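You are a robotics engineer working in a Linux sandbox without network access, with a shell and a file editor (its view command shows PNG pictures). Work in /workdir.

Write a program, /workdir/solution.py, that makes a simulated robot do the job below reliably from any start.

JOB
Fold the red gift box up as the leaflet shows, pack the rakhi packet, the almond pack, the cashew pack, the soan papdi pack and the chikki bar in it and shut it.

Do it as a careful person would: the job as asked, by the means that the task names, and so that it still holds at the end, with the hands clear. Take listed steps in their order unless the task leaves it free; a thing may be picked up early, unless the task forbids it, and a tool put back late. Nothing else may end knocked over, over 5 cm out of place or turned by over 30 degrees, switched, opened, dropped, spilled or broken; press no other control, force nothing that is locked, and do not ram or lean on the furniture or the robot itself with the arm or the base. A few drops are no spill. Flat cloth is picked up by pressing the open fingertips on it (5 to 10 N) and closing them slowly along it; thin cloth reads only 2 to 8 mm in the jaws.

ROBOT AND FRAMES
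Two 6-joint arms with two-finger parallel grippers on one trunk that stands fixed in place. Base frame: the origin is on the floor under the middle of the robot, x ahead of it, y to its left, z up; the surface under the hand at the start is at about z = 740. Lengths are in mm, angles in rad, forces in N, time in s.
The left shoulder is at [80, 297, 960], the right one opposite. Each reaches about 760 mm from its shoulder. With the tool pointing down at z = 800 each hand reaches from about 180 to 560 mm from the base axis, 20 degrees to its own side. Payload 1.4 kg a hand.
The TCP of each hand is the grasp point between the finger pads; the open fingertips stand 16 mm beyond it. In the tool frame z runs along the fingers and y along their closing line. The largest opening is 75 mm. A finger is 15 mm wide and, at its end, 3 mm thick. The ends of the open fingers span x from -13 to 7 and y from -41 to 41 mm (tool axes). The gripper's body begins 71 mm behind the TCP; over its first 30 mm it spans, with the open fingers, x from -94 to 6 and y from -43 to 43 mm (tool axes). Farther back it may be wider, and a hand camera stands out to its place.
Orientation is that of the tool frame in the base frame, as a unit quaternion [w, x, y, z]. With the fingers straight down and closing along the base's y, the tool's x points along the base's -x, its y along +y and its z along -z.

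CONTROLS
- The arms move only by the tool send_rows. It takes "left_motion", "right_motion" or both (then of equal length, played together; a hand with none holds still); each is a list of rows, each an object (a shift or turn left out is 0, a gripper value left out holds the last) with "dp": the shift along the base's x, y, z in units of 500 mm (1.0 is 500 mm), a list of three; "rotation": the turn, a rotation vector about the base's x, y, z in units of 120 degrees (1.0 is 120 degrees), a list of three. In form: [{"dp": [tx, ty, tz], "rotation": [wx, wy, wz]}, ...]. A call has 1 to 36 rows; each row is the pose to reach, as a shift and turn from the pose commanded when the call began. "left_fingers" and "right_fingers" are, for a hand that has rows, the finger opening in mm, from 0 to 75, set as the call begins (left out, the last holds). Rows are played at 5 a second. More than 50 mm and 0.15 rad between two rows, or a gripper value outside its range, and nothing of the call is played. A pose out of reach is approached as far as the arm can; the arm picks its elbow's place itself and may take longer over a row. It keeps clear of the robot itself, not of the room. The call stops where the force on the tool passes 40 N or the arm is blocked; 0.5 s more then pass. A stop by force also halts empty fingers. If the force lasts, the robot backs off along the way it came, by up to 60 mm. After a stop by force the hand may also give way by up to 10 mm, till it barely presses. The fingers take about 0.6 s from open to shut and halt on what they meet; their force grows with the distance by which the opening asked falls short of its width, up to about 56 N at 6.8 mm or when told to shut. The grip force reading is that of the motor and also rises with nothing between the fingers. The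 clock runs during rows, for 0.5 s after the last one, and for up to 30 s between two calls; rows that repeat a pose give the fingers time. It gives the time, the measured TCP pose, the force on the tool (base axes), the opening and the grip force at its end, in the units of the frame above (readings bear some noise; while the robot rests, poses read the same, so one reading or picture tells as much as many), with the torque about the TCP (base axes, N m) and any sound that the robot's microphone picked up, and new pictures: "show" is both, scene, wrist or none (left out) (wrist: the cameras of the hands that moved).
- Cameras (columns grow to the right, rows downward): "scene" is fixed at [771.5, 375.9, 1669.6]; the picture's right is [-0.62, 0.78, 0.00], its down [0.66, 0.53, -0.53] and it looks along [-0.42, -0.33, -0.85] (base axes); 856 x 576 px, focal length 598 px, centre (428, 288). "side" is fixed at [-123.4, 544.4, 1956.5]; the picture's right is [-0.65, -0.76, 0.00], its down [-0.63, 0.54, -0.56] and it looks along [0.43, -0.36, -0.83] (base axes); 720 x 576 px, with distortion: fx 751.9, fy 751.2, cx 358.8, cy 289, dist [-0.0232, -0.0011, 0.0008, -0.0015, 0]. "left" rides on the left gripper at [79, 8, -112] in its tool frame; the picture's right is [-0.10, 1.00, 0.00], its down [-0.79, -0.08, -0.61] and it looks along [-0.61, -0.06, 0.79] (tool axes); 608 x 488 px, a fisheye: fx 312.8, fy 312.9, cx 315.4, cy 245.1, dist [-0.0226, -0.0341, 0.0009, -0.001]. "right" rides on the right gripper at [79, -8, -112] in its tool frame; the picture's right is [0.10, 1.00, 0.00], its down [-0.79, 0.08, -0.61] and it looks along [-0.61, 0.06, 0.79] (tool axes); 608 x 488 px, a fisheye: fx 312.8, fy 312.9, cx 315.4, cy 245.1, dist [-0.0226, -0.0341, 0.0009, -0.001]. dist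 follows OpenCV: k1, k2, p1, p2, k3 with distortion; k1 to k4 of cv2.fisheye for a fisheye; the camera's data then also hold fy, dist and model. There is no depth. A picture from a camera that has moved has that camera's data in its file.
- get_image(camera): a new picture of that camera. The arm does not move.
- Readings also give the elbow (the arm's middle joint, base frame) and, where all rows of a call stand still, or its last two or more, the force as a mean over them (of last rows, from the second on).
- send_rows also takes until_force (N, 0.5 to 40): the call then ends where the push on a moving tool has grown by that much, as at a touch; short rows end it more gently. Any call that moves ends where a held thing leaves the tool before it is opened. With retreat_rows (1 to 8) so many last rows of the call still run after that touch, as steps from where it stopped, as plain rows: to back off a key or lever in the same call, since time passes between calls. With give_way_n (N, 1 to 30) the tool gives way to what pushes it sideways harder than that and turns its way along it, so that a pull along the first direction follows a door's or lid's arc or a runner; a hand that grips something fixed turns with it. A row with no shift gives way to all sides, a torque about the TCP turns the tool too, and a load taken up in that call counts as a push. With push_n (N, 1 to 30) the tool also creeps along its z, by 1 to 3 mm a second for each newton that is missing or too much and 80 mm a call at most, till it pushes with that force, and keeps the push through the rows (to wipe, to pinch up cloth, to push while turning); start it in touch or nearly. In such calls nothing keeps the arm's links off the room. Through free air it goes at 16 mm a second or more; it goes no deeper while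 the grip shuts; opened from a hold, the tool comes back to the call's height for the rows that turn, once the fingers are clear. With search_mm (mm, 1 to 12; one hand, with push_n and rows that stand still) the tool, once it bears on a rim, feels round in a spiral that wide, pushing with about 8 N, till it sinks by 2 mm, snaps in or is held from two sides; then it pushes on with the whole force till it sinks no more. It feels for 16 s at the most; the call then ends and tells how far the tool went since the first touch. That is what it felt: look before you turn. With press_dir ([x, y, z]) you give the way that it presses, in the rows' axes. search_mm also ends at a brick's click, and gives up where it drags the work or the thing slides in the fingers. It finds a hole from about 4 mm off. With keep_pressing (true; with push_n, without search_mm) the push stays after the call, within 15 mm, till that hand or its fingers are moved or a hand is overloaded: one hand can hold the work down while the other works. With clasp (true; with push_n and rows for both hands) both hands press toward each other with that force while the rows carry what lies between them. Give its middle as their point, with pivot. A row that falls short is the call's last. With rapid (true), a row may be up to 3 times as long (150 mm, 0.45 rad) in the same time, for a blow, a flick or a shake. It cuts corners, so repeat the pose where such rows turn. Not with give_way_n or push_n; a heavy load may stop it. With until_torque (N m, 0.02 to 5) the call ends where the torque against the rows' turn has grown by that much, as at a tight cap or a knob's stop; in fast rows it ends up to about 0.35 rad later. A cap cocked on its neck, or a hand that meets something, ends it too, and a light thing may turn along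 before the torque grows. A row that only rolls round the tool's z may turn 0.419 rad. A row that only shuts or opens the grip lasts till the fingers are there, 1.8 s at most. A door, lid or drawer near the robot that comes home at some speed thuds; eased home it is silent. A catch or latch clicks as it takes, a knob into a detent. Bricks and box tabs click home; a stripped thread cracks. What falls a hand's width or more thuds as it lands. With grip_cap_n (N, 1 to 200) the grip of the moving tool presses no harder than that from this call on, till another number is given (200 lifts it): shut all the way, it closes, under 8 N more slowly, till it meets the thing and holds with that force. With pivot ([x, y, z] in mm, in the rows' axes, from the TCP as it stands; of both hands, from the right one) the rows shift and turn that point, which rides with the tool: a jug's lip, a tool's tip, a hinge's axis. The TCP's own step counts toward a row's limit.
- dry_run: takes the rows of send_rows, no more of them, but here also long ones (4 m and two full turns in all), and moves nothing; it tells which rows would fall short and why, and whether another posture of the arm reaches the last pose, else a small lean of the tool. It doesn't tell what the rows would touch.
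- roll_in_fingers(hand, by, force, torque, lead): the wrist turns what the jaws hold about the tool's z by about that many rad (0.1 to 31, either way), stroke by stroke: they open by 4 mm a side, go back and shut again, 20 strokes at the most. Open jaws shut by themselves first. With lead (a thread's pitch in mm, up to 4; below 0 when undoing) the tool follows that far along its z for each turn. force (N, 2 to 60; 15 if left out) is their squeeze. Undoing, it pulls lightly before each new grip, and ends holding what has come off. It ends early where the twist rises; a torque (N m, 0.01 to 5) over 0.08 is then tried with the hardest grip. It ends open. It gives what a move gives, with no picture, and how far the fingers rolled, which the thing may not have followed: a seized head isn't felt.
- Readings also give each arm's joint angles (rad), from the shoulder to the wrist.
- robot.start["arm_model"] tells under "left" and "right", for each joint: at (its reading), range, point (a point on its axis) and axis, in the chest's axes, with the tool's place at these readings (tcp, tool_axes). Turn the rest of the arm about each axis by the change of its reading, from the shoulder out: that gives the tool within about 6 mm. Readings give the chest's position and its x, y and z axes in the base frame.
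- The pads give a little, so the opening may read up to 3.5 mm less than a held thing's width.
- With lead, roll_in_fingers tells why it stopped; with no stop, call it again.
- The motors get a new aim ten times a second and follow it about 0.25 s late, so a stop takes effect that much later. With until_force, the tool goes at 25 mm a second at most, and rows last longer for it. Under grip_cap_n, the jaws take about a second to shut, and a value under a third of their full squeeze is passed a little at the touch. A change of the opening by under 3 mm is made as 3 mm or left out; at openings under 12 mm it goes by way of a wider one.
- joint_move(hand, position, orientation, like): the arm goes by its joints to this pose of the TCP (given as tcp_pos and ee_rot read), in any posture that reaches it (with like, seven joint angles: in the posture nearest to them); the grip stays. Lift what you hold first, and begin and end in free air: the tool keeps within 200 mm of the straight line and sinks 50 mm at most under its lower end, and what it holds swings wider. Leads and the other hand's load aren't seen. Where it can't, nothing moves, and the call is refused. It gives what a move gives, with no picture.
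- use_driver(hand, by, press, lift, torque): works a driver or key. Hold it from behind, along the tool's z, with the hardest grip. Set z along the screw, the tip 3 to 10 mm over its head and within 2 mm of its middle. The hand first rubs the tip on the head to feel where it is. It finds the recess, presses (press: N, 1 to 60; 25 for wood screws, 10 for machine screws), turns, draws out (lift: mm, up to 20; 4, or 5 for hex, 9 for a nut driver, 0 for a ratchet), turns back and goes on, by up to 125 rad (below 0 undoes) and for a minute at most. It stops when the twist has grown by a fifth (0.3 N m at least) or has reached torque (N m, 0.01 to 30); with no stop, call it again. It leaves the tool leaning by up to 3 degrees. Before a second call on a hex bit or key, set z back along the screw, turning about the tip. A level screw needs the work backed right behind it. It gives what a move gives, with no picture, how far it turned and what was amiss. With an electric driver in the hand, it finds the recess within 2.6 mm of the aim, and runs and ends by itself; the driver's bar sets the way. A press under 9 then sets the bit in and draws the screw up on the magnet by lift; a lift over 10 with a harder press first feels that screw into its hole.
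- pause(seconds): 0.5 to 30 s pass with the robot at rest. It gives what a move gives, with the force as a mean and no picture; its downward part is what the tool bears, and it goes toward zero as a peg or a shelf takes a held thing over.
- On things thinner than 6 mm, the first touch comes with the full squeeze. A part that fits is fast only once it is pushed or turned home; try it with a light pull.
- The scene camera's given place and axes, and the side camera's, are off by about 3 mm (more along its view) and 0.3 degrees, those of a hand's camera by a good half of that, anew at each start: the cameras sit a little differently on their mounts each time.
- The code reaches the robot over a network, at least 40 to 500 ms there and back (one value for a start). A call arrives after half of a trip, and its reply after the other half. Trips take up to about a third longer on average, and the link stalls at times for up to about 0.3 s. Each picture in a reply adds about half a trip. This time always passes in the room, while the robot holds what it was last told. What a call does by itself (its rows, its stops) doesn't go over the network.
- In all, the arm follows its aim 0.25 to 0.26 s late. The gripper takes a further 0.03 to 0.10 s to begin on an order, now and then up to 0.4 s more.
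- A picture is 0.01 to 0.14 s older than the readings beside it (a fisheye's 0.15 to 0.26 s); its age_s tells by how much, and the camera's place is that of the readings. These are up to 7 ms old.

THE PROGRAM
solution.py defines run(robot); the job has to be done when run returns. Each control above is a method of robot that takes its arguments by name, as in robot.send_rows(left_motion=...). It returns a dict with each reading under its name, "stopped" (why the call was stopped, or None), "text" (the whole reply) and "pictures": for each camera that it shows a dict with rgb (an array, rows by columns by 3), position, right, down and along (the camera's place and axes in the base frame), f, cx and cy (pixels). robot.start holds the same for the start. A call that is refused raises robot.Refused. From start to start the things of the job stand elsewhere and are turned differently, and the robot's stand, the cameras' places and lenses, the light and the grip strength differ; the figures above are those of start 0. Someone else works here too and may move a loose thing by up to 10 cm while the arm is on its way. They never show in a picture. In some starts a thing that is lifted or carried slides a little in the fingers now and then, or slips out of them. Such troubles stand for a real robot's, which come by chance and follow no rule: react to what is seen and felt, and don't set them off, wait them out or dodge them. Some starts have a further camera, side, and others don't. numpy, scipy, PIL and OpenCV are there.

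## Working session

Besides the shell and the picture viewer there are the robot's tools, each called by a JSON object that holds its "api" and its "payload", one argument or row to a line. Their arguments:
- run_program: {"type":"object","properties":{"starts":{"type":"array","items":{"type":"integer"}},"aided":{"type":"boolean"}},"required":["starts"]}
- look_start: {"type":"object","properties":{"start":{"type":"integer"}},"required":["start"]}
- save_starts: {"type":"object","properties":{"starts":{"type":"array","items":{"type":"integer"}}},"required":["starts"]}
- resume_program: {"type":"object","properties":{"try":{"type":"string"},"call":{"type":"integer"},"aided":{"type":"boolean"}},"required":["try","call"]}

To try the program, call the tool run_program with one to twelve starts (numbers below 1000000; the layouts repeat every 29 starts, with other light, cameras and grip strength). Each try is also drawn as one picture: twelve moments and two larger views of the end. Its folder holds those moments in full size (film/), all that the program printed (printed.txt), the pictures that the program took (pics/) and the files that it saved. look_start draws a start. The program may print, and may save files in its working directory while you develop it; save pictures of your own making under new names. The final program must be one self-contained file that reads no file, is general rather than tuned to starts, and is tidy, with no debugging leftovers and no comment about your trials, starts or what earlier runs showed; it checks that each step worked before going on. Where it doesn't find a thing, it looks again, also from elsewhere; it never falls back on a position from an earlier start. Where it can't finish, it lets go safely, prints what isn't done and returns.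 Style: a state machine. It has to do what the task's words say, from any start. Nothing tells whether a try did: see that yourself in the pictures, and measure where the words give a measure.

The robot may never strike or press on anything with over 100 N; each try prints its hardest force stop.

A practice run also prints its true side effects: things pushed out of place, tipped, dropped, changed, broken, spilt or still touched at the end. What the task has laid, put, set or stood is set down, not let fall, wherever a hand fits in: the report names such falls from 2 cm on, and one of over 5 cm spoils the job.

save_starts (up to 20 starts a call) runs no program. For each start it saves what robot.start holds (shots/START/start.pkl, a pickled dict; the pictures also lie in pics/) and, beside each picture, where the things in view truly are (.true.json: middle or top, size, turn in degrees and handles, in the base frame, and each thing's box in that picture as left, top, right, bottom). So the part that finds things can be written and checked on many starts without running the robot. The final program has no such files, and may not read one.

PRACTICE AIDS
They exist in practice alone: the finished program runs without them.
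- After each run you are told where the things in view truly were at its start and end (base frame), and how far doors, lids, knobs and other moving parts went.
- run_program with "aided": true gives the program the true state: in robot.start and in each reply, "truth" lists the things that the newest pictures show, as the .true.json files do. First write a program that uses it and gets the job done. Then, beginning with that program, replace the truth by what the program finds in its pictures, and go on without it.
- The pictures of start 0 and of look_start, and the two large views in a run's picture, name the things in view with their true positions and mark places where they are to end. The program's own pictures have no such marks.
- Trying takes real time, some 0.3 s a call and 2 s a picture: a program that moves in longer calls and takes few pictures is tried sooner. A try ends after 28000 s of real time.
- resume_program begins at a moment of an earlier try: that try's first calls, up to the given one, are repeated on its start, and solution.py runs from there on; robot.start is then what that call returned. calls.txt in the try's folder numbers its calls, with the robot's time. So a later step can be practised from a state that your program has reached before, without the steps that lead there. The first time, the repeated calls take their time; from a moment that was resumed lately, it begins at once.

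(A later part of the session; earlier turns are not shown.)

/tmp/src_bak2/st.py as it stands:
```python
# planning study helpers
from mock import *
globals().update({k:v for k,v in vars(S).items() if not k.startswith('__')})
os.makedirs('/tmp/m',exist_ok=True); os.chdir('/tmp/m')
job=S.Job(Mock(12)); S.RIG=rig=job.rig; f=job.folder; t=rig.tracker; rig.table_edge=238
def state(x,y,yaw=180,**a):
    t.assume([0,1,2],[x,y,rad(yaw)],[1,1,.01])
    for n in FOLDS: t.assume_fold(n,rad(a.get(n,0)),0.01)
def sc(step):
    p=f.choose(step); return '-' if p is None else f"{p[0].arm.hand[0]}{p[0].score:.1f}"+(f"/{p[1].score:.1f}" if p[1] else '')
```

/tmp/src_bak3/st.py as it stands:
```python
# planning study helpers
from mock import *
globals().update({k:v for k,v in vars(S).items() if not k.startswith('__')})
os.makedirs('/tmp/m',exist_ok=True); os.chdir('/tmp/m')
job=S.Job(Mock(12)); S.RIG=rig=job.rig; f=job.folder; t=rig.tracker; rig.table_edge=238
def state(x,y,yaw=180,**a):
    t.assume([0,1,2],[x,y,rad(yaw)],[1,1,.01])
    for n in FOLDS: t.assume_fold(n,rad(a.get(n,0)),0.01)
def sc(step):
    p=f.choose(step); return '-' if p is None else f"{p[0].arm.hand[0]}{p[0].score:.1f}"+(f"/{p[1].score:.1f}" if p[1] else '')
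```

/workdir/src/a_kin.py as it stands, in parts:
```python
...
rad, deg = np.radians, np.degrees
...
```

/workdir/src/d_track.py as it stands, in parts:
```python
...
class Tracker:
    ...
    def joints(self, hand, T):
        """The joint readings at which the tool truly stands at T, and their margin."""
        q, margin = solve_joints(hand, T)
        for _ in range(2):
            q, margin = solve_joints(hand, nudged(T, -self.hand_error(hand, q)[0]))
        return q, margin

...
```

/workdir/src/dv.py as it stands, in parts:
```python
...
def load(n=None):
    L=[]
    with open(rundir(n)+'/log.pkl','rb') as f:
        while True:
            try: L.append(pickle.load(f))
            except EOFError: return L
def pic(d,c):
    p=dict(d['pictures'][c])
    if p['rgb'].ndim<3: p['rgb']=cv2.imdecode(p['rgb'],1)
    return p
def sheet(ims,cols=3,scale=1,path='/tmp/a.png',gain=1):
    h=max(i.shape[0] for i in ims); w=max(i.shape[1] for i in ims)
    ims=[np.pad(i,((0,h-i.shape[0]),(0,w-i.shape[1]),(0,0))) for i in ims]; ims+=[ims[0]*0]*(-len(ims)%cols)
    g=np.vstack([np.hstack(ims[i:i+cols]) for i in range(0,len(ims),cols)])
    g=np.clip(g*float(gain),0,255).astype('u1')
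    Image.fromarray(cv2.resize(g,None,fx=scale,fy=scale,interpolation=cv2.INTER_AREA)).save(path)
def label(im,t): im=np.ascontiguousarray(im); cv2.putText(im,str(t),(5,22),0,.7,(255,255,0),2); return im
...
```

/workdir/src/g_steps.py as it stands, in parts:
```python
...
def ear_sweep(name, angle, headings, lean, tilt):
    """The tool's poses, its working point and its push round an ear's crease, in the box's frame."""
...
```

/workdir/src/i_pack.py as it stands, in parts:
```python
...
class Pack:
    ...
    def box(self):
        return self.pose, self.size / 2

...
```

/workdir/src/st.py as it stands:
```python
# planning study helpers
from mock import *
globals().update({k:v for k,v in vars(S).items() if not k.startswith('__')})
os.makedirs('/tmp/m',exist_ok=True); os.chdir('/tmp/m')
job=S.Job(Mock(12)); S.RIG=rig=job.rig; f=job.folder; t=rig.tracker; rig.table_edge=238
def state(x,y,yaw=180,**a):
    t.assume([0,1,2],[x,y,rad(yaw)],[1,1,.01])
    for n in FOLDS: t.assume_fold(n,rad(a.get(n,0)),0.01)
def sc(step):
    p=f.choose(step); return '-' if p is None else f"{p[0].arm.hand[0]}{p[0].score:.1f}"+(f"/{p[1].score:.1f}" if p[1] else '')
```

View /workdir/runs/056_start33/film.png

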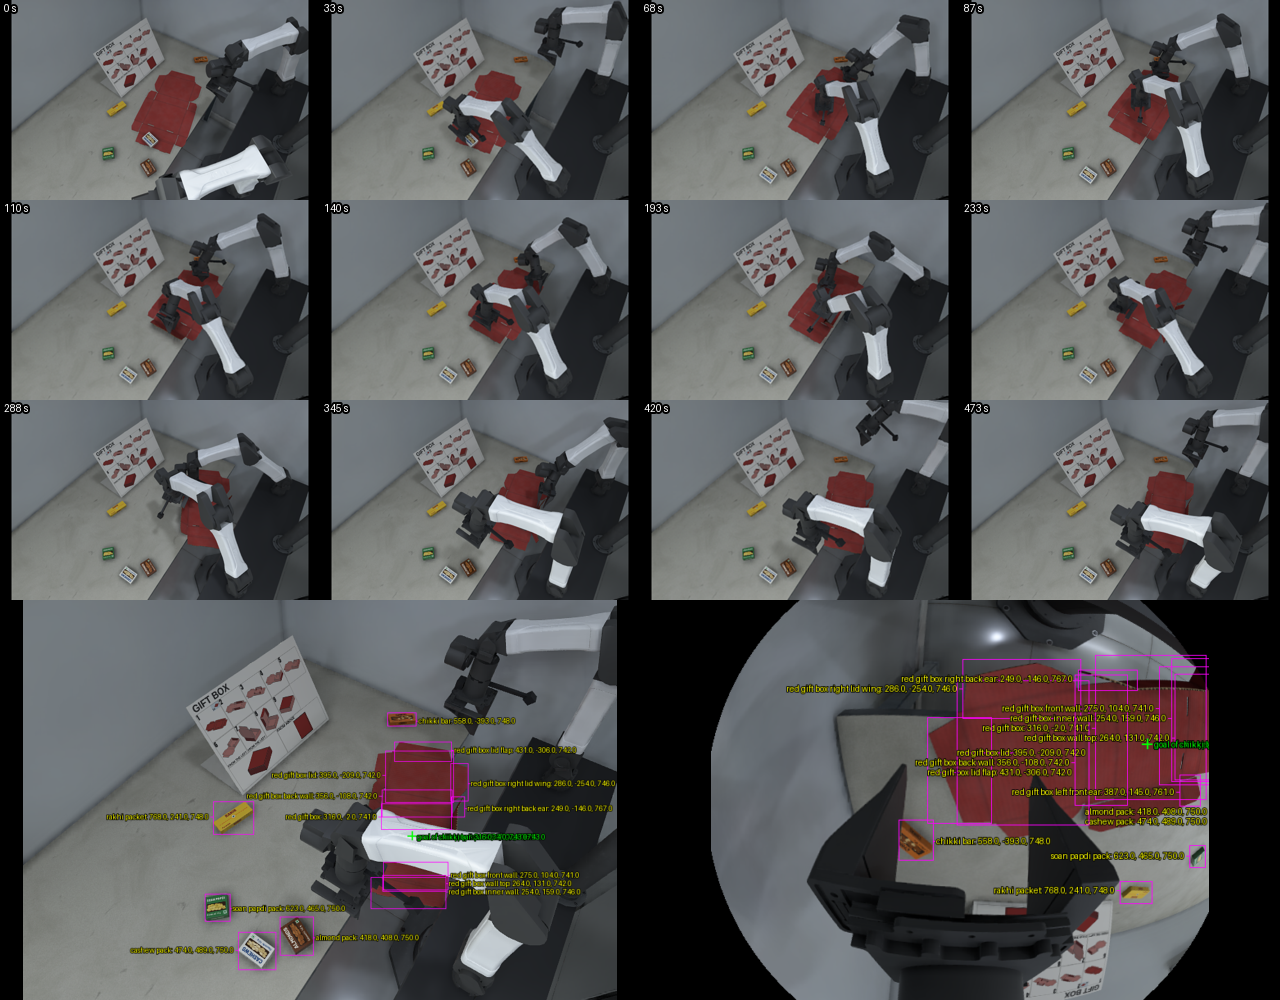

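```bash
cd /workdir/runs; for s in 36 40 31 43; do echo == $s; grep -B1 -A45 -m1 "SHUT THE LID" 056_start$s/out.txt | grep -vE "settle|resync" | sed -E 's/ +/ /g; s/(side|fore|aft|top|inner|front)[+-]?=[-0-9]+ //g' | cut -c1-200 | head -$([ $s -ge 36 -a $s -le 40 ] && echo 30 || echo 18); done
```

```text
== 36
449 CK PACK [399. -4.] -175 back=18 flap=78 wing+=95 wing-=87
449 t=1041 SHUT THE LID right score 0.89 at [ -0. 319. 58.] z [-0.04, 0.47, -0.88] x [-1.0, -0.1, 0.0] | left score 1.91 at [ -0. -101. 53.] z [0.05, -0.59, -0.81] x [-1.0, -0.1, 0.0] gap 54
451 see left 151/161 [0.7 1.8] 0.2 top=89/82 inner=90/97
452 see left 152/162 [0.7 1.9] 0.2 top=89/82 inner=90/97
453 stop [ 4.4 3. 38.9] aim [ 3. 0. 40.] w 0.0 g 44.1 F [1. 2. 1.] tr 4 0.01 [398.0, -6.0, 741.0] -175.0 
456 ajar [-98.8 -4.3 98.6] aim [-97.2 0. 98.2] w 0.0 g 43.3 F [ 1. -0. 2.] tr 13 0.02 back=90 lid=61 flap=78 wing+=95 wing-=88 [397.0, 0.0, 741.0] -175.0 
457 see left 30/40 [ 2.1 -1.5] 0.7 top=89/82 inner=90/97 lid=66/61
458 push [-12.8 2.5 86. ] aim [-17. 0. 91.4] w 0.0 g 44.5 F [ 2. 1. -2.] tr 13 0.04 [397.0, 0.0, 741.0] -175.0 
458 push [-96.3 -4.9 98.3] aim [-94.6 -0.5 98.2] w 0.0 g 42.8 F [ 1. -0. 3.] tr 13 0.02 back=90 lid=61 flap=95 wing+=95 wing-=88 [397.0, 0.0, 741.0] -175.0 
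459 in [-11.4 2.3 62.3] aim [-14. 0. 66.] w 0.0 g 45.0 F [ 1. -1. -0.] tr 7 0.04 [397.0, 0.0, 741.0] -175.0 
459 in [-102.2 -4.6 85.1] aim [-103.6 0. 80.5] w 0.0 g 43.1 F [ 2. -1. 5.] tr 19 0.02 back=90 lid=69 flap=99 wing+=95 wing-=88 [397.0, 0.0, 741.0] -175.0 
460 out [-103.1 -4.8 82.9] aim [-103.6 0. 80.5] w 0.0 g 42.9 F [ 1. -2. 2.] tr 16 0.02 back=90 lid=71 flap=76 wing+=95 wing-=88 [397.0, 0.0, 741.0] -175.0 
461 home [-103.2 -6.2 52.4] aim [-107.1 0. 54.4] w 0.0 g 43.1 F [ 0. 0. 14.] tr 65 0.17 back=90 lid=87 flap=25 wing+=95 wing-=88 [397.0, -1.0, 741.0] -175.0 
462 see right 19/67 LOW [ 2.1 -1.5] 0.7 top=89/82 inner=90/97 back=90/84 lid=90/66 flap=90/53 wing+=90/95
462 free [-106.4 -5.5 113.4] aim [-107.1 0. 114.4] w 0.0 g 42.2 F [ 0. 2. -2.] tr 9 0.03 back=84 lid=66 flap=53 wing+=95 wing-=88 [397.0, 0.0, 741.0] -175.0 
465 see scene 46/54 [0.5 0.8] 0.2 top=89/82 inner=90/97 back=90/50 lid=89/48 flap=90/53 wing+=90/95
466 see side 30/50 LOW [1.1 0.8] -0.1 top=89/82 inner=90/97 back=90/50 lid=89/48 flap=90/53 wing+=90/95
467 see left 48/55 [1.1 1. ] -0.0 top=89/82 inner=90/97 back=90/50 lid=89/48 flap=90/53 wing+=90/95
468 see scene 47/54 [1. 1.1] -0.0 top=89/82 inner=90/97 back=90/50 lid=89/48 flap=90/53 wing+=90/95
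469 see side 29/50 LOW [1.2 1.1] -0.1 top=89/82 inner=90/97 back=90/50 lid=89/48 flap=90/53 wing+=90/95
469 scan back 90 -> back=50 lid=50 0.966
469 scan lid 50 -> lid=50 0.0
469 scan flap 90 -> flap=30 0.051
469 scan back 50 -> back=50 0.0
469 scan lid 50 -> lid=50 0.0
469 scan flap 90 -> flap=30 0.051
469 CK SHUT [398. 1.] -175 back=50 lid=48 flap=92 wing+=90 wing-=86
469 t=1083 SHUT THE LID right score 1.93 at [ -0. 137. 176.] z [-0.04, 0.47, -0.88] x [-1.0, -0.1, 0.0] | left score 1.91 at [ -0. -101. 53.] z [0.05, -0.59, -0.81] x [-1.0, -0.1, 0.0] gap 50
471 see right 14/65 LOW [1.4 1.2] -0.1 top=89/82 inner=90/97 flap=92/53 wing+=90/95
472 see scene 86/94 [1.4 1.3] -0.1 top=89/82 inner=90/97 flap=93/53 wing+=90/95
== 40
493 CK PACK [387. 20.] -179 back=18 lid=-2 flap=76 wing+=91 wing-=95
493 t=1097 SHUT THE LID right score 1.85 at [ -0. 318. 56.] z [-0.01, 0.64, -0.77] x [-1.0, -0.0, 0.0] | left score 1.92 at [ -0. -101. 53.] z [0.01, -0.59, -0.81] x [-1.0, -0.0, 0.0] gap 57
495 see left 141/148 [3.3 0.8] -0.7 top=87/82 inner=89/97
496 see left 141/150 [3.3 0.8] -0.7 top=87/82 inner=89/97
497 stop [ 2.6 0.6 41.7] aim [ 3. -0. 40.] w 0.0 g 38.3 F [0. 2. 1.] tr 7 0.02 [384.0, 19.0, 741.0] -178.0 
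500 ajar [-99.3 -0.1 98.4] aim [-97.2 0. 98.1] w 0.0 g 42.0 F [-0. -0. 2.] tr 16 0.05 back=90 lid=63 flap=76 wing+=92 wing-=96 [384.0, 21.0, 741.0] -178.0 
501 see left 19/40 LOW [ 3.3 -1.2] -0.7 top=87/82 inner=89/97 lid=67/63
502 see scene 0/0 [ 3.3 -1.2] -0.7 top=87/82 inner=89/97 lid=67/63
503 see side 55/56 [2.8 1.5] -0.6 top=87/82 inner=89/97
504 push [-14.6 0.7 81.1] aim [-17. -0. 84.9] w 0.0 g 38.2 F [ 2. 3. -1.] tr 11 0.04 [384.0, 21.0, 741.0] -178.0 
504 push [-96.4 0.2 98.1] aim [-94.6 0.4 98.1] w 0.0 g 42.6 F [ 1. -0. 5.] tr 15 0.05 back=90 lid=63 flap=97 wing+=92 wing-=96 [384.0, 21.0, 741.0] -178.0 
505 in [-12.5 0.6 60.9] aim [-14. -0. 66.] w 0.0 g 38.0 F [ 1. -1. -2.] tr 7 0.04 [384.0, 21.0, 741.0] -178.0 
505 in [-102. 0.2 86. ] aim [-103.6 0. 80.4] w 0.0 g 42.7 F [ 4. -1. 6.] tr 22 0.06 back=90 lid=70 flap=98 wing+=92 wing-=96 [384.0, 21.0, 741.0] -178.0 
506 out [-102.4 -0.1 80.2] aim [-103.6 0. 80.4] w 0.0 g 41.7 F [ 1. -0. 2.] tr 17 0.05 back=90 lid=73 flap=75 wing+=92 wing-=96 [384.0, 21.0, 741.0] -178.0 
507 home [-102.3 -3.2 51.3] aim [-107.1 0. 54.3] w 0.0 g 42.5 F [ 1. 1. 16.] tr 77 0.24 back=90 lid=88 flap=10 wing+=92 wing-=96 [384.0, 21.0, 741.0] -178.0 
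508 see right 37/71 LOW [2.8 0.5] -0.6 top=87/82 inner=89/97 back=90/84 lid=90/67 flap=90/38 wing-=90/96
508 free [-107.7 -0.4 112.1] aim [-107.2 0. 114.3] w 0.0 g 42.8 F [ 0. 0. -1.] tr 9 0.02 back=84 lid=67 flap=38 wing+=92 wing-=96 [384.0, 22.0, 741.0] -178.0 
511 see scene 46/53 [3. 1.3] -0.5 top=87/82 inner=89/97 back=90/50 lid=89/49 flap=90/38 wing-=90/96
512 see side 26/33 [ 4.2 -18.6] -0.3 top=87/82 inner=89/97 back=89/50 lid=90/49 flap=90/38 wing-=90/96
513 see left 46/53 [ 2.1 -0.5] -0.3 top=87/82 inner=89/97 back=89/50 lid=90/49 flap=90/38 wing-=90/96
514 see scene 47/54 [2.7 0.7] -0.4 top=87/82 inner=89/97 back=89/50 lid=90/49 flap=90/38 wing-=90/96
515 see side 28/33 [ 4.1 -18.6] -0.4 top=87/82 inner=89/97 back=89/50 lid=90/49 flap=90/38 wing-=90/96
515 scan back 89 -> back=70 lid=30 0.795
515 scan lid 30 -> lid=30 0.0
515 scan flap 90 -> flap=100 0.011
515 scan back 70 -> back=70 0.0
515 scan lid 30 -> lid=30 0.0
515 scan flap 90 -> flap=100 0.011
515 CK SHUT [387. 23.] -178 back=57 lid=41 flap=93 wing+=92 wing-=94
515 t=1138 SHUT THE LID right score 1.93 at [ -0. 134. 180.] z [-0.01, 0.47, -0.88] x [-1.0, -0.0, 0.0] | left score 1.92 at [ -0. -101. 53.] z [0.02, -0.59, -0.81] x [-1.0, -0.0, 0.0] gap 50
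== 31
420 CK PACK [383. 24.] -177 back=17 lid=-2 flap=75 wing+=93 wing-=95
420 t=816 SHUT THE LID right score -0.17 at [ 2. 321. 54.] z [-0.23, 0.45, -0.86] x [-1.0, -0.1, 0.2] | left score 1.92 at [ -0. -101. 53.] z [0.03, -0.59, -0.81] x [-1.0, -0.0, 0.0] gap 55
420 TROUBLE no free way for the right arm
424 see left 28/42 [-2.9 -4.5] -0.1 top=89/82 inner=90/97
425 see left 48/59 [-2.2 -3.7] -0.1 top=89/82 inner=90/97
426 see left 56/61 [-2.4 -3.9] -0.1 top=89/82 inner=90/97
427 see right 133/157 [-2. -4.4] -0.3 
428 see right 113/119 [-1.9 -4.6] -0.3 top=89/82
429 see right 124/139 [-2.2 -4.2] -0.3 top=89/82 inner=90/97
430 see scene 14/16 [-1.8 -4.2] -0.3 top=89/82 inner=90/97
431 see side 14/16 [-1.7 -4.2] -0.3 top=89/82 inner=90/97
431 scan back 18 -> back=15 0.016
431 scan lid -2 -> lid=-2 0.0
431 scan back 18 -> back=15 0.016
431 scan lid -2 -> lid=-2 0.0
431 CK SHUT [382. 25.] -177 back=18 lid=-2 flap=74 wing+=92 wing-=95
431 t=832 SHUT THE LID right score -0.03 at [ 2. 321. 54.] z [-0.23, 0.45, -0.86] x [-1.0, -0.1, 0.2] | left score 1.91 at [ -0. -101. 53.] z [0.03, -0.59, -0.81] x [-1.0, -0.0, 0.0] gap 55
433 see left 154/163 [-1.6 -4.1] -0.3 top=89/82 inner=90/97
== 43
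415 CK PACK [382. 19.] -177 back=18 flap=79 wing+=93 wing-=95
415 t=808 SHUT THE LID right score 1.87 at [ -0. 318. 57.] z [-0.03, 0.64, -0.77] x [-1.0, -0.0, 0.0] | left score 1.92 at [ -0. -101. 53.] z [0.03, -0.59, -0.81] x [-1.0, -0.0, 0.0] gap 57
417 see left 155/166 [ 1.2 -2.6] -0.4 top=87/80 inner=88/99
418 see left 153/165 [ 1.2 -2.5] -0.4 top=87/80 inner=88/99
420 stop [ 2.6 -2.3 41.8] aim [ 3. 0. 40.] w 0.0 g 45.9 F [1. 1. 1.] tr 6 0.02 [381.0, 22.0, 741.0] -177.0 
423 ajar [-100.1 -0.7 99.4] aim [-97.2 -0. 98.2] w 0.0 g 41.6 F [-1. 1. 2.] tr 16 0.05 back=90 lid=63 flap=79 wing+=93 wing-=96 [381.0, 25.0, 741.0] -177.0 
424 see left 30/45 [ 1.1 -4.2] -0.1 top=87/81 inner=88/98
425 push [-19.5 -1. 94.2] aim [-17. 0. 90.3] w 0.0 g 46.3 F [0. 1. 1.] tr 5 0.02 [381.0, 25.0, 741.0] -177.0 
425 push [-98.5 -1. 97. ] aim [-95.9 0.1 98.2] w 0.0 g 41.7 F [ 1. -4. 2.] tr 13 0.04 back=89 lid=66 flap=102 wing+=93 wing-=96 [381.0, 25.0, 741.0] -177.0 
426 in [-16.2 -0.7 68.3] aim [-14. 0. 66.] w 0.0 g 45.8 F [2. 0. 1.] tr 3 0.02 [381.0, 24.0, 741.0] -177.0 
426 in [-101.7 -1.4 76.3] aim [-103.5 -0. 80.5] w 0.0 g 41.6 F [ 1. -1. 2.] tr 11 0.03 back=87 lid=81 flap=97 wing+=92 wing-=95 [381.0, 24.0, 741.0] -177.0 
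427 out [-101.8 -1.4 76.2] aim [-103.5 -0. 80.5] w 0.0 g 41.6 F [ 2. -1. 3.] tr 11 0.03 back=87 lid=81 flap=93 wing+=92 wing-=95 [381.0, 24.0, 741.0] -177.0 
428 home [-103.1 -1. 47.4] aim [-107.1 -0. 54.4] w 0.0 g 40.9 F [ 2. -0. 14.] tr 67 0.19 back=89 lid=93 flap=87 wing+=92 wing-=95 [381.0, 24.0, 741.0] -177.0 
429 see right 54/62 [4. 0.5] -0.2 top=87/81 inner=88/98 wing-=90/95
429 free [-101.9 -5.5 114. ] aim [-103.2 -3.3 115.8] w 0.0 g 41.3 F [ 0. -2. -1.] tr 9 0.02 back=88 lid=92 flap=88 wing+=92 wing-=95 [381.0, 24.0, 741.0] -177.0 
432 see scene 0/0 [4. 0.5] -0.2 top=87/81 inner=88/98
433 see side 41/46 [ 2.2 -1.8] -0.3 top=87/81 inner=87/98 wing-=90/95
434 see left 51/55 [ 2.2 -2.4] -0.3 top=87/81 inner=87/98 wing-=90/95
```

```bash
cd /workdir/runs; for d in 053_start29 054_start34 056_start30 056_start31 056_start49 056_start43 056_start36 056_start40; do echo $d $(grep -m1 -A22 "  ajar" $d/out.txt | grep -E "  (ajar|push|in|out) " | sed -E 's/ +/ /g; s/aim \[[^]]*\]//; s/w [0-9.]+ g [0-9.]+//; s/tr [0-9]+ [0-9.]+//; s/wing.*//; s/\[[0-9]+\.0,.*//; s/F \[[^]]*\]//; s/^[0-9]+//' | head -6) | cut -c1-330; done; cd ../src; cat > /tmp/v.py <<'E'
from dv import *
ims=[]
for r,n in(('56_36',457),('56_40',501),('56_43',424),('56_36',471)):
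    for d in load(r):
        if d['n']==n: c=list(d['pictures'])[0]; ims.append(label(pic(d,c)['rgb'],r))
sheet(ims,2,gain=1.3,scale=.85)
E
./pp /tmp/v.py; cat d_track.py | sed -n 95,189p
```

```text
053_start29 ajar [-98.3 -0.1 94.6] back=90 lid=66 flap=74 push [-18.6 3.2 84.3] front=90 top=89 inner=90 fore+=90 push [-95.5 0.3 92.5] back=88 lid=70 flap=102 in [-15.2 0.9 67.4] front=90 top=89 inner=90 fore+=90 in [-98.3 -0.7 69.7] back=87 lid=84 flap=94 out [-98.4 -0.7 69.5] back=87 lid=84 flap=92
054_start34 ajar [-99. -2.2 98. ] back=90 lid=64 flap=80 push [-18.4 -2.9 90.6] front=90 top=88 inner=92 fore+=90 push [-98.3 -2.2 96.9] back=90 lid=65 flap=102 in [-16.2 -0.8 70.1] front=90 top=88 inner=92 fore+=90 in [-100.9 -2.3 76.2] back=87 lid=81 flap=99 out [-101. -2.3 76.1] back=87 lid=81 flap=93
056_start30 ajar [-101.1 -0.8 98.9] back=90 lid=63 flap=78 push [-19.7 -0.1 88.9] front=90 top=81 inner=98 fore+=90 push [-97.6 -1.5 98.1] back=90 lid=63 flap=101 in [-16.9 0. 68.6] front=90 top=81 inner=98 fore+=90 in [-100.7 -1.8 76.8] back=87 lid=80 flap=98 out [-100.8 -1.8 76.7] back=87 lid=80 flap=93
056_start31 ajar [-98.1 0.5 95.8] lid=63 flap=74 push [-17.9 1.5 89.4] front=90 top=82 inner=97 fore+=90 fore-=90 push [-96.2 0.7 95.5] lid=64 flap=100 in [-15.1 1.5 66.8] front=90 top=82 inner=97 fore+=90 fore-=90 in [-100.1 0.3 76.2] lid=79 flap=95 out [-100.2 0.4 76.2] back=87 lid=79 flap=93
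056_start49 ajar [-99.2 1.6 97.1] back=90 lid=64 flap=78 push [-19.2 0.6 90.2] front=90 top=81 inner=98 side+=89 fore-=90 push [-96.3 1. 96.2] back=90 lid=66 flap=101 in [-16.8 -0.8 67.5] front=90 top=81 inner=98 side+=89 fore-=90 in [-100.3 1.9 75.1] back=87 lid=82 flap=98 out [-100.5 1.8 75. ] back=87 lid=82 flap=93
056_start43 ajar [-100.1 -0.7 99.4] back=90 lid=63 flap=79 push [-19.5 -1. 94.2] front=90 top=81 inner=98 fore+=90 push [-98.5 -1. 97. ] back=89 lid=66 flap=102 in [-16.2 -0.7 68.3] front=90 top=81 inner=98 fore+=90 in [-101.7 -1.4 76.3] back=87 lid=81 flap=97 out [-101.8 -1.4 76.2] back=87 lid=81 flap=93
056_start36 ajar [-98.8 -4.3 98.6] back=90 lid=61 flap=78 push [-12.8 2.5 86. ] front=90 top=82 inner=97 fore+=90 push [-96.3 -4.9 98.3] back=90 lid=61 flap=95 in [-11.4 2.3 62.3] front=90 top=82 inner=97 fore+=90 in [-102.2 -4.6 85.1] back=90 lid=69 flap=99 out [-103.1 -4.8 82.9] back=90 lid=71 flap=76
056_start40 ajar [-99.3 -0.1 98.4] back=90 lid=63 flap=76 push [-14.6 0.7 81.1] front=90 top=82 inner=97 fore+=90 push [-96.4 0.2 98.1] back=90 lid=63 flap=97 in [-12.5 0.6 60.9] front=90 top=82 inner=97 fore+=90 in [-102. 0.2 86. ] back=90 lid=70 flap=98 out [-102.4 -0.1 80.2] back=90 lid=73 flap=75
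    def true_pose(self, hand, q):
        twist, T = self.hand_error(hand, q)
        return nudged(T, twist)

    def joints(self, hand, T):
        """The joint readings at which the tool truly stands at T, and their margin."""
        q, margin = solve_joints(hand, T)
        for _ in range(2):
            q, margin = solve_joints(hand, nudged(T, -self.hand_error(hand, q)[0]))
        return q, margin

    def aim(self, view):
        """Corrects the view's pose; returns how its shift and turn depend on its camera's errors."""
        errors = self.x[CAMERA[view.name]]
        if view.name not in HANDS:
            view.pose = nudged(view.told, errors)
            return np.eye(6)
        basis, T = error_basis(view.name, view.q)
        mount, lever = np.kron(np.eye(2), T[:3, :3]), np.eye(6)
        lever[:3, 3:] = -skew(view.told[:3, 3] - T[:3, 3])
        view.tool = self.true_pose(view.name, view.q)
        view.pose = view.tool @ np.linalg.inv(T) @ nudged(view.told, mount @ errors[12:18])
        return np.hstack([lever @ basis, mount, lever])

    def edges(self, view, hidden):
        """The red faces' borders that the view should show: panel, point, pixel, normal, pixels a mm."""
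        frames = self.frames()
        T = np.array(list(frames.values()))[EDGE_PANEL]
        sight = local(T, view.eye) - EDGE_POINT
        own = EDGE_POINT + np.sign(sight[:, 2:]) * Z * CARD / 2
        points = place(T, own)
        pixels = view.project(points)
        slope = np.stack([view.project(points + axis) - pixels for axis in (X, Y, Z)], -1)
        normals = unit(apply(slope @ T[:, :3, :3], np.cross(EDGE_NORMAL, Z))[:, ::-1] * (1, -1))
        outward = (apply(slope @ T[:, :3, :3], EDGE_NORMAL) * normals).sum(1)
        normals *= np.sign(outward)[:, None]
        slope = apply(flip(slope), normals)
        cut_width = -(slope * T[:, :3, 2]).sum(1) * np.sign(sight[:, 2]) * CARD
        good = view.shows(pixels) & (abs(outward) > 0.14) & ~hidden(view, points)
        good &= card_depth(frames, view.eye, unit(points - view.eye)) > norm(sight) - 4
        clear = np.all([np.isinf(card_depth(frames, view.eye, view.rays(pixels + k * normals))) for k in (2, 4)], 0)
        good &= clear | (cut_width > 2.5)
        return EDGE_PANEL[good], own[good], pixels[good], normals[good], slope[good]

    def sensitivity(self, view, panel, own, slope):
        """The edge points in the room, and how their pixels move with the state."""
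        frames = self.frames()
        points = place(np.array(list(frames.values()))[panel], own)
        J = np.zeros((len(points), len(self.x)))
        J[:, :2], J[:, 2] = slope[:, :2], np.cross(points - self.box[:3, 3], slope)[:, 2]
        creases = np.array([frames[name] @ PANELS[name].crease for name in FOLDS])
        levers = np.cross(points[:, None] - creases[:, :3, 3], slope[:, None])
        J[:, ANGLES] = -(levers * creases[:, :3, 1]).sum(-1) * MOVES_WITH[panel]
        camera = self.aim(view)
        J[:, CAMERA[view.name]] = -np.hstack([slope, np.cross(points - view.eye, slope)]) @ camera
        return points, J

    def move_on(self, hand, q):
        """Errors that held only near the last picture's posture fade."""
        keep, i = self.nearness(hand, q), np.arange(CAMERA[hand].stop - 6, CAMERA[hand].stop)
        self.x[i] *= keep
        self.cov[i] *= keep
        self.cov[:, i] *= keep
        self.cov[i, i] += (1.05 - keep**2) * NEARBY_DOUBT**2
        self.seen_at[hand] = q

    def see(self, view, hidden):
        """Fits the state to a picture; returns how many edge points were found and how many were expected."""
        if view.name in HANDS:
            self.move_on(view.name, view.q)
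        prior, information = self.x.copy(), np.linalg.inv(self.cov)
        for limit in (45, 24, 12, 6, 3, 3):
            self.aim(view)
            panel, own, pixels, normals, slope = self.edges(view, hidden)
            if len(panel) < 10:
                return 0, 0
            J = self.sensitivity(view, panel, own, slope)[1]
            reach = np.clip(2 + 2.5 * np.sqrt(((J @ self.cov) * J).sum(1)), 3, limit)
            if reach.max() < limit / 2:
                continue
            offsets, found = find_red_edges(view, pixels, normals, reach)
            target = (pixels * normals).sum(1) + offsets
            noise = np.maximum(0.7, reach / 4)
            for _ in range(3):
                points, J = self.sensitivity(view, panel, own, slope)
                miss = target - (view.project(points) * normals).sum(1)
                weight = found / (noise**2 + miss**2) / 4
                cov = np.linalg.inv(information + (J.T * weight) @ J)
                self.x += cov @ (J.T @ (weight * miss) - information @ (self.x - prior))
        self.cov = (cov + cov.T) / 2
        self.aim(view)
        view.fit = panel, pixels, normals, offsets, found  #DEV
        return np.sum(found & (abs(miss) < 1.5)), len(found)
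```

View /tmp/a.png

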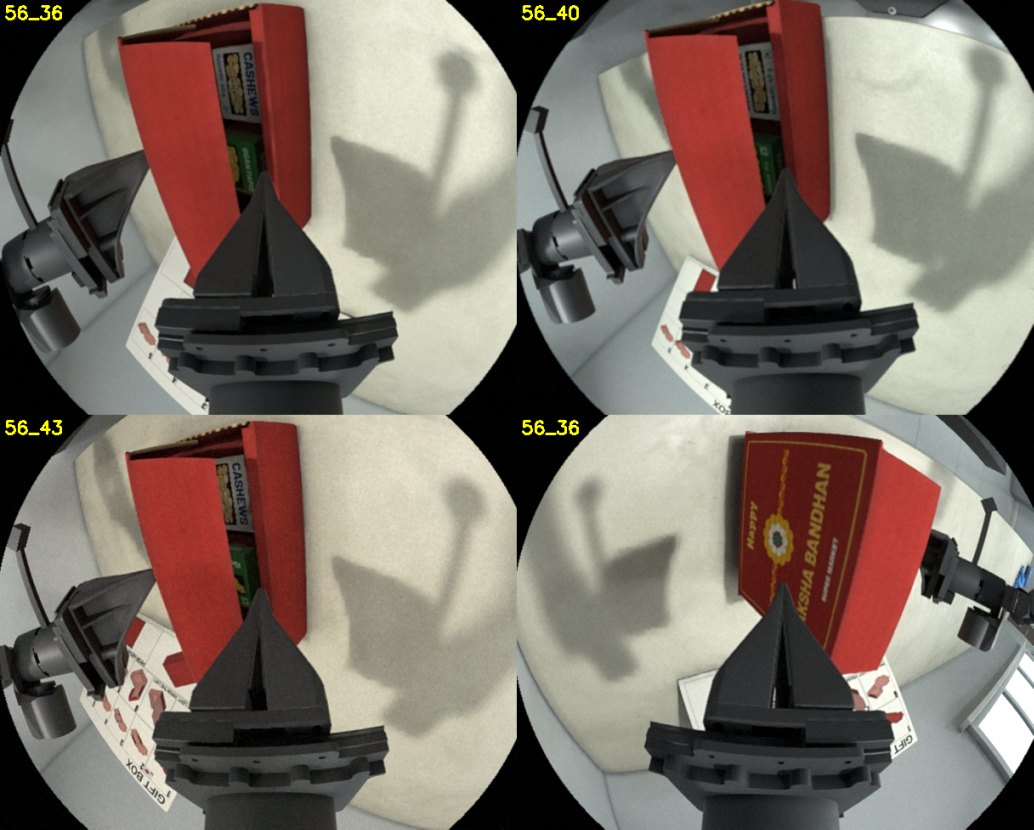

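```bash
cd /workdir/src; sed -n '/^def solve_joints/,/^def /p' a_kin.py | head -50; grep -nE "^(LOW|HIGH|STIFFNESS|FRICTION_LAG)" -A1 a_kin.py | head; cat dr.py; cat i_pack.py | sed -n 60,223p
```

```text
def solve_joints(hand, T):
    """Joint angles for tool poses, and how far (about rad) they stay from every limit."""
    w = place(T, -WRIST) - shoulder(hand)
    heading = np.arctan2(w[..., 1], w[..., 0])
    M = about(Z, -heading) @ T[..., :3, :3] @ FLANGE.T
    pitch = np.arctan2(-M[..., 2, 0], M[..., 0, 0])
    r = norm(w[..., :2]) - 20 - 74 * np.cos(pitch)
    z = w[..., 2] + 74 * np.sin(pitch)
    fore, span = norm(FORE), np.hypot(r, z)
    bend = np.arccos(np.clip((span**2 - UPPER**2 - fore**2) / (2 * UPPER * fore), -1, 1))
    lift = np.arctan2(r, z) - np.arctan2(fore * np.sin(bend), UPPER + fore * np.cos(bend))
    elbow = bend - np.arctan2(FORE[0], FORE[2])
    q = np.stack([heading, lift, elbow, pitch - lift - elbow, np.arcsin(np.clip(M[..., 1, 0], -1, 1)),
                  np.arctan2(-M[..., 1, 2], M[..., 1, 1])], -1)
    return q, np.minimum(np.minimum(q - LOW, HIGH - q).min(-1), (UPPER + fore - 8 - span) / 100)


def read_joints(hand, reply):
117:LOW = np.array([-2.5, -1.536, -1.536, -1.536, -1.536, -2.059])
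118:HIGH = np.array([2.5, 2.059, 1.483, 1.536, 1.536, 2.059])
119:STIFFNESS = np.array([80, 80, 80, 10.5, 10.5, 10.5]) * 900  # N mm a rad
120:FRICTION_LAG = np.array([3, 10.5, 5, 4.3, 5, 4.6]) / 1000  # rad
121-
# offline replay helpers
from dv import *
import builtins
for k_ in('log','note','record','seen'): setattr(builtins,k_,lambda *a,**k:None)
from j_see import *
SURV=[58,59,62,65,66,69,71,75,78,83]
class Fake:
    def __init__(s,d): s.start={**d,'pictures':{c:pic(d,c) for c in d['pictures']}}
def tpose(t): return frame(t['centre'],about(Z,rad(t['yaw'])))
def views_of(rig,L):
    V=[]
    for d in L:
        rig.reply=d
        for c in d['pictures']: v=rig.view(c,pic(d,c)); v.d=d; V.append(v)
    return V
def perr(p,t):
    m=90 if p.size[0]==p.size[1] else 180
    return p.pose[:3,3]-t['centre'],(deg(heading_of(p.pose))-t['yaw']+m/2)%m-m/2
    return Step("set down the " + pack.name, origin, ways, pack.size[1] + 9, [pack.name])


def draw_step(pack, moves):
    """Pressing on a pack and sliding it by one of the moves (shift, cost)."""
    ways = []
    slants = [(10, 0), (25, 0), (38, 0), (46, 0), *product((44, 52, 60), (90, -90))]  # rolled, the hand reaches farther
    for heading, (tilt, roll), (move, cost) in product(range(-80, 81, 16), slants, moves):
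        R = about(Z, rad(heading)) @ DOWN @ about(Y, -rad(tilt)) @ about(Z, rad(roll))
        tip = lowest_corner(R, -10 * np.clip(R[2, 1] / 0.15, -1, 1))
        top = pack.pose[:3, 3] + Z * pack.size[2] / 2 + 7 * unit(move)
        poses = frame([top + Z * 35, top, top + move, top + move + Z * 35], R, tip)
        ways.append(Way(np.linalg.inv(pack.pose) @ poses, tip, cost + R[2, 2]))
    return Step("draw the " + pack.name + " nearer", pack.name, ways, 14, [pack.name], force=6)


class Packer(Planner):
    """The steps that move a pack."""

    def __init__(self, rig, finder):
        super().__init__(rig)
        self.finder = finder

    def others(self, pack):
        return [other.box for other in self.rig.packs.values() if other is not pack]

    def berths(self, pack):
        """Free spots (pose, cost) for the pack in the box."""
        x, y, under = BERTHS[pack.name]
        middle = np.array([x, y, CARD + pack.size[2] / 2])
        if under in self.rig.packs and self.rig.packs[under].seat is not None:
            middle += self.rig.packs[under].seat[:3, 3] * (1, 1, 0) + Z * SIZES[under][2]
        elif under:
            middle[:2] = BERTHS[under][:2]
        offsets = np.array(list(product(range(-9, 10, 3), range(-9, 10, 3), [0])))
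        spots = frame(middle + offsets)
        beyond = np.maximum(HOLD[0] - spots[:, :2, 3], spots[:, :2, 3] - HOLD[1]) + pack.size[:2] / 2
        gap = pack.gap(self.tracker.box @ spots, self.others(pack))
        costs = norm(offsets) / 25 + np.maximum(beyond + 3, 0).sum(1) / 6 + np.maximum(9 - gap, 0) / 5
        return [(spots[i], costs[i]) for i in np.argsort(costs)[:25] if gap[i] > 2 and beyond[i].max() <= 1]

    def remoteness(self, pack, points):
        """How awkward the points are for the hand on the pack's side of the carton."""
        side = np.sign(pack.pose[1, 3] - self.tracker.box[1, 3] - 1e-3)
        return norm(points[:, :2] - (420, 380 * side)) / 300

    def stands(self, pack, keep_out):
        """Free spots (pose, cost) for the pack on the table, within easy reach."""
        grid = product(range(250, 660, 20), range(-650, 700, 20), [TABLE + pack.size[2] / 2], rad([0, 45, 90, 135]))
        spots = level_poses(np.array(list(grid)))
        spots = spots[self.remoteness(pack, spots[:, :3, 3]) < 1.1]
        beyond_edge = frame([self.rig.table_edge - 500, 0, TABLE]), np.array([500, 2000, 100])
        gap = pack.gap(spots, self.others(pack) + list(self.rig.furniture.values()))
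        free = (gap > 14) & (pack.gap(spots, keep_out) > 2) & (pack.gap(spots, [beyond_edge]) > 15)
        costs = norm(spots[:, :3, 3] - pack.pose[:3, 3]) / 400 + self.remoteness(pack, spots[:, :3, 3])
        costs += np.maximum(36 - gap, 0) / 15 + abs(spots[:, 1, 0]) / 4 + np.maximum(320 - spots[:, 0, 3], 0) / 30
        return [(spots[i], costs[i]) for i in np.argsort(costs) if free[i]][:60]

    def draws(self, pack, stands):
        """Free ways (shift, cost) along which the pack can slide, best to where it can be picked up."""
        moves = np.array([length * about(Z, a)[0] for length in (50, 85, 120) for a in rad(np.arange(0, 360, 20))])
        poses = shifted(pack.pose, moves[:, None] * np.linspace(0.25, 1, 6)[:, None])
        gaps = pack.gap(poses, self.rig.solids([pack.name]) + panel_boxes(self.tracker.frames(), NAMES[1:]))
        ends = poses[:, -1, :3, 3]
        costs = 4 * self.remoteness(pack, ends) + np.maximum(25 - gaps[:, -1], 0) / 10
        free = (gaps.min(1) > 9) & (ends[:, 0] > self.rig.table_edge + 60)
        start, draws = pack.pose, []
        for i in [i for i in np.argsort(costs) if free[i]][:14]:
            pack.pose = poses[i, -1]
            draws.append((moves[i], costs[i] + 3 * (self.choose_carry(pack, "room", stands[::3]) is None)))
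        pack.pose = start
        return draws

    def choose_carry(self, pack, origin, spots):
        """The best plans of one arm for picking the pack up and setting it down; or None."""
        for play in (24, 11) if spots else ():
            pairs = [(pick, plan) for arm in self.arms for pick in self.rank(pick_step(pack, play), arm)[:10]
                     for plan in self.rank(set_step(pack, pick, origin, spots), arm)[:1]]
            if pairs:
                return max(pairs, key=lambda pair: pair[0].score + pair[1].score)
        return None

    def reach_for(self, pack, plan):
        """Goes over the pack and has a close look; tells whether it still lies as the plan takes it to."""
        arm, planned = plan.arm, pack.pose
        if arm.gap_to(plan.at(plan.poses), plan.opening, arm.other.balls()).min() < 30:
            arm.other.park()
        arm.travel(plan.hover(), plan.opening, rest=1, look=True)
        self.rig.verify()
        if not self.finder.confirm(pack, self.rig.views[-1:]):
            raise Trouble(f"the {pack.name} is not where it was")
        pack.pose = min(pack.pose @ pack.turns(), key=lambda pose: apart(pose, planned)[1])
        note("seen", pack.name, arm, plan.tip)  #DEV
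        if (np.array(apart(pack.pose, planned)) > (9, 0.14)).any():
            return False
        arm.glide(plan.hover(), tip=plan.tip)
        arm.settle()
        return True

    def check_grip(self, arm, pack):
        if abs(arm.opening - pack.size[1]) > 7 or arm.squeeze < 3:
            raise Trouble(f"the {pack.name} is not in the fingers")

    def carry(self, pack, pick, plan):
        """Picks the pack up and sets it down as planned, unless it has been moved."""
        arm = pick.arm
        note(pick.step.title, "", pick); note(plan.step.title, "", plan)  #DEV
        if not self.reach_for(pack, pick):
            return
        arm.glide(pick.at(pick.poses[1]), tip=pick.tip, step=12, rest=0)
        arm.stay(5, fingers=0, cap=15)
        note("grip", pack.name, arm, pick.tip)  #DEV
        self.check_grip(arm, pack)
        pack.seat, arm.held, arm.grasp = None, pack, np.linalg.inv(pick.poses[1])
        arm.rise(40)
        self.check_grip(arm, pack)
        arm.travel(plan.hover())
        arm.approach(plan.hover(), plan.tip)
        self.check_grip(arm, pack)
        held(self, arm, pack)  #DEV
        down = plan.at(plan.poses[1])
        arm.glide(shifted(down, Z * 22), tip=plan.tip, step=14)
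        arm.settle(1.5)
        arm.glide([down, down], [NO_FORCE, -Z * 2], plan.tip, step=8)
        note("down", "box", arm, plan.tip)  #DEV
        self.check_grip(arm, pack)
        arm.held, pack.pose = None, plan.at(plan.spot)
        arm.stay(2, fingers=plan.opening)
        arm.glide(shifted(plan.hover(), Z * 10), tip=plan.tip, step=18, look=True)
        self.finder.confirm(pack, self.rig.views[-1:])
        seat = np.linalg.inv(self.tracker.box) @ pack.pose
        corners = place(seat, pack.edges()[0])[:, :2]
        if pack.name in self.rig.packs and plan.step.origin == "box" and ((corners > HOLD[0] - 7) & (corners < HOLD[1] + 7)).all():
            pack.seat = seat
        placed(self, pack, plan)  #DEV

    def draw(self, pack, keep_out):
        """Slides a pack that the fingers cannot take where it lies."""
        moves = self.draws(pack, self.stands(pack, keep_out))
        pair = moves and self.choose(draw_step(pack, moves))
        if not pair:
            raise Trouble(f"the {pack.name} is out of reach")
        plan = pair[0]
        note(plan.step.title, "", plan)  #DEV
        if self.reach_for(pack, plan):
            self.press(plan)
            move = plan.at(plan.poses[2])[:3, 3] - plan.at(plan.poses[1])[:3, 3]
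            push = (0.45 * unit(move) - Z) * plan.step.force
            plan.arm.glide(plan.at(plan.poses[1:3]), push, plan.tip, step=10)
            note("drawn", pack.name, plan.arm, plan.tip)  #DEV
            pack.pose = shifted(pack.pose, move)
            self.let_go(plan, rest=1, look=True)
            self.finder.find_packs(self.rig.views[-1:] + self.rig.snap(), [pack.name])

    def put_aside(self, pack, keep_out):
        """Brings the pack to a free spot on the table, or else a neighbour that leaves the fingers no room."""
        crowd = [other for other in self.rig.packs.values() if other.seat is None and pack.gap(pack.pose, [other.box]) < 25]
        for mover in sorted(crowd, key=lambda other: other is not pack):
            pair = self.choose_carry(mover, "room", self.stands(mover, keep_out + [pack.box] * (mover is not pack)))
            if pair:
                return self.carry(mover, *pair)
        return self.draw(pack, keep_out)
```

```bash
cd /workdir/src; cat > /tmp/v.py <<'E'
from st import *
rig.table_edge=138
A={'side+':80,'side-':76,'fore+':-39,'fore-':-39,'aft+':-39,'aft-':-39}
for name,hand in(('fore-','left'),('aft-','right'),('fore+','left'),('aft+','right')):
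    state(388,22,182,**A); print(name)
    for first,last,tilt,lean in((-35,20,14,10),(-35,0,14,10),(-18,20,14,10),(0,20,14,10),(-35,20,0,10),(-35,20,28,10)):
        poses,tip,_=ear_sweep(name,rad(-39),(rad(first),rad(last)),rad(lean),rad(tilt))
        q,m=t.joints(hand,t.box@poses)
        print('  ',first,last,tilt,lean,'roll',deg(q[[0,-1],5]).round(),'q3',deg(q[:,3].max()).round(),'m',m.min().round(2),'at',m.argmin(),len(m))
E
./pp /tmp/v.py; cd ../runs; grep -h "FOLD THE EAR" -A9 056_start{30,36}/out.txt | grep -E "FOLD THE EAR|  down|  sweep" | sed -E 's/ +/ /g; s/\|.*//; s/ w [0-9.]+ g [0-9.]+//; s/\[[0-9]+\.0,.*//' | cut -c1-150 | head -24
```

```text
fore-
   -35 20 14 10 roll [ -66. -136.] q3 90.0 m -0.31 at 22 23
   -35 0 14 10 roll [ -66. -112.] q3 90.0 m -0.07 at 0 23
   -18 20 14 10 roll [ -83. -136.] q3 73.0 m -0.31 at 22 23
   0 20 14 10 roll [-101. -136.] q3 60.0 m -0.31 at 22 23
   -35 20 0 10 roll [ -71. -137.] q3 75.0 m -0.34 at 22 23
   -35 20 28 10 roll [ -61. -136.] q3 98.0 m -0.31 at 22 23
aft-
   -35 20 14 10 roll [ 68. 137.] q3 94.0 m -0.33 at 22 23
   -35 0 14 10 roll [ 68. 113.] q3 94.0 m -0.31 at 0 23
   -18 20 14 10 roll [ 85. 137.] q3 86.0 m -0.33 at 22 23
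   0 20 14 10 roll [103. 137.] q3 67.0 m -0.33 at 22 23
   -35 20 0 10 roll [ 73. 138.] q3 91.0 m -0.36 at 22 23
   -35 20 28 10 roll [ 63. 138.] q3 98.0 m -0.5 at 0 23
fore+
   -35 20 14 10 roll [-161. -101.] q3 11.0 m -0.75 at 0 23
   -35 0 14 10 roll [-161. -123.] q3 4.0 m -0.75 at 0 23
   -18 20 14 10 roll [-139. -101.] q3 11.0 m -0.36 at 0 23
   0 20 14 10 roll [-117. -101.] q3 12.0 m 0.02 at 0 23
   -35 20 0 10 roll [-167. -108.] q3 20.0 m -0.85 at 0 23
   -35 20 28 10 roll [-154.  -95.] q3 6.0 m -0.63 at 0 23
aft+
   -35 20 14 10 roll [162. 102.] q3 14.0 m -0.77 at 0 23
   -35 0 14 10 roll [162. 124.] q3 7.0 m -0.77 at 0 23
   -18 20 14 10 roll [141. 102.] q3 14.0 m -0.39 at 0 23
   0 20 14 10 roll [119. 102.] q3 15.0 m -0.02 at 0 23
   -35 20 0 10 roll [167. 109.] q3 23.0 m -0.86 at 0 23
   -35 20 28 10 roll [157.  97.] q3 9.0 m -0.67 at 0 23
132 t=340 FOLD THE EAR FORE- left score 0.58 at [-113. -129. 31.] z [-0.23, -0.19, -0.96] x [-0.2, -0.9, 0.2] 
137 down [-110.1 -123.9 17. ] aim [-109.3 -124.8 16.3] F [1. 1. 0.] tr 8 0.02 side-=88 fore-=-35 
138 sweep [ -29.4 -121.2 14.3] aim [ -31.4 -119.7 16.3] F [-3. -0. 1.] tr 9 0.02 side-=88 fore-=51 
139 sweep [-51.5 -49.6 17.5] aim [-50.8 -46.8 16.3] F [ 5. -2. 1.] tr 11 0.03 side-=76 fore-=172 
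144 t=371 FOLD THE EAR AFT- right score 0.10 at [-114. 122. 31.] z [-0.18, 0.23, -0.96] x [-0.0, 1.0, 0.2] 
149 down [-111.7 116. 17.6] aim [-111. 116.8 16.3] F [-0. -1. 1.] tr 8 0.02 side-=78 aft-=-33 
150 sweep [-31.6 116.4 15.7] aim [-32. 116.2 16.3] F [-4. 1. -1.] tr 8 0.02 aft-=49 
151 sweep [-56.2 48.8 17.6] aim [-50.8 46.8 16.3] F [4. 2. 0.] tr 7 0.02 side-=70 aft-=166 
156 t=398 FOLD THE EAR FORE+ left score 0.20 at [ 120. -120. 29.] z [0.18, -0.46, -0.87] x [-0.0, -0.9, 0.5] 
161 down [ 119.2 -111.1 13.9] aim [ 117.3 -111.6 15.2] F [-2. -0. 4.] tr 3 0.01 side+=88 fore+=-40 
162 sweep [ 30.1 -108.3 15.2] aim [ 31.1 -108.6 15.2] F [ 1. -1. 0.] tr 4 0.01 fore+=52 
163 sweep [ 56. -34. 13.9] aim [ 51.4 -33.3 15.2] F [-4. -2. -4.] tr 5 0.01 side+=82 fore+=169 
168 t=428 FOLD THE EAR AFT+ right score -0.38 at [119. 120. 29.] z [0.13, 0.48, -0.87] x [-0.1, 0.9, 0.5] 
173 down [118. 111.7 13.6] aim [116.9 111.9 15.2] F [0. 1. 0.] tr 3 0.01 side+=82 aft+=-39 
174 sweep [ 30.4 108.7 16.2] aim [ 30.9 108.4 15.2] F [0. 2. 0.] tr 5 0.01 aft+=51 
175 sweep [56.2 33.6 14. ] aim [51.3 33.3 15.2] F [-4. -0. -4.] tr 6 0.01 side+=80 aft+=172 
149 t=358 FOLD THE EAR FORE- left score 0.39 at [-112. -123. 31.] z [-0.17, -0.24, -0.96] x [0.1, -1.0, 0.2] 
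154 down [-110. -118.6 18.1] aim [-109.5 -117.8 16.3] F [2. 1. 2.] tr 8 0.01 side-=86 fore-=-31 
155 sweep [ -30.6 -114.5 16.9] aim [ -31.6 -115.7 16.3] F [-5. 0. -3.] tr 6 0.02 side-=86 fore-=52 
156 sweep [-52.7 -47.8 18. ] aim [-50.8 -46.8 16.3] F [ 6. -3. 2.] tr 10 0.03 side-=78 fore-=172 
181 t=433 FOLD THE EAR AFT- right score 0.40 at [-110. 131. 31.] z [-0.25, 0.16, -0.96] x [-0.3, 0.9, 0.2] 
188 down [-105.4 127.9 14.9] aim [-106.3 127.3 16.3] F [-0. -1. 0.] tr 6 0.02 aft-=-31 
189 sweep [-30.8 122.3 13.7] aim [-33. 121.9 16.3] F [-1. 1. -0.] tr 9 0.02 aft-=49 
190 sweep [-52.8 47.6 15.6] aim [-50.8 46.8 16.3] F [3. 2. 0.] tr 8 0.02 side-=70 aft-=165 
```

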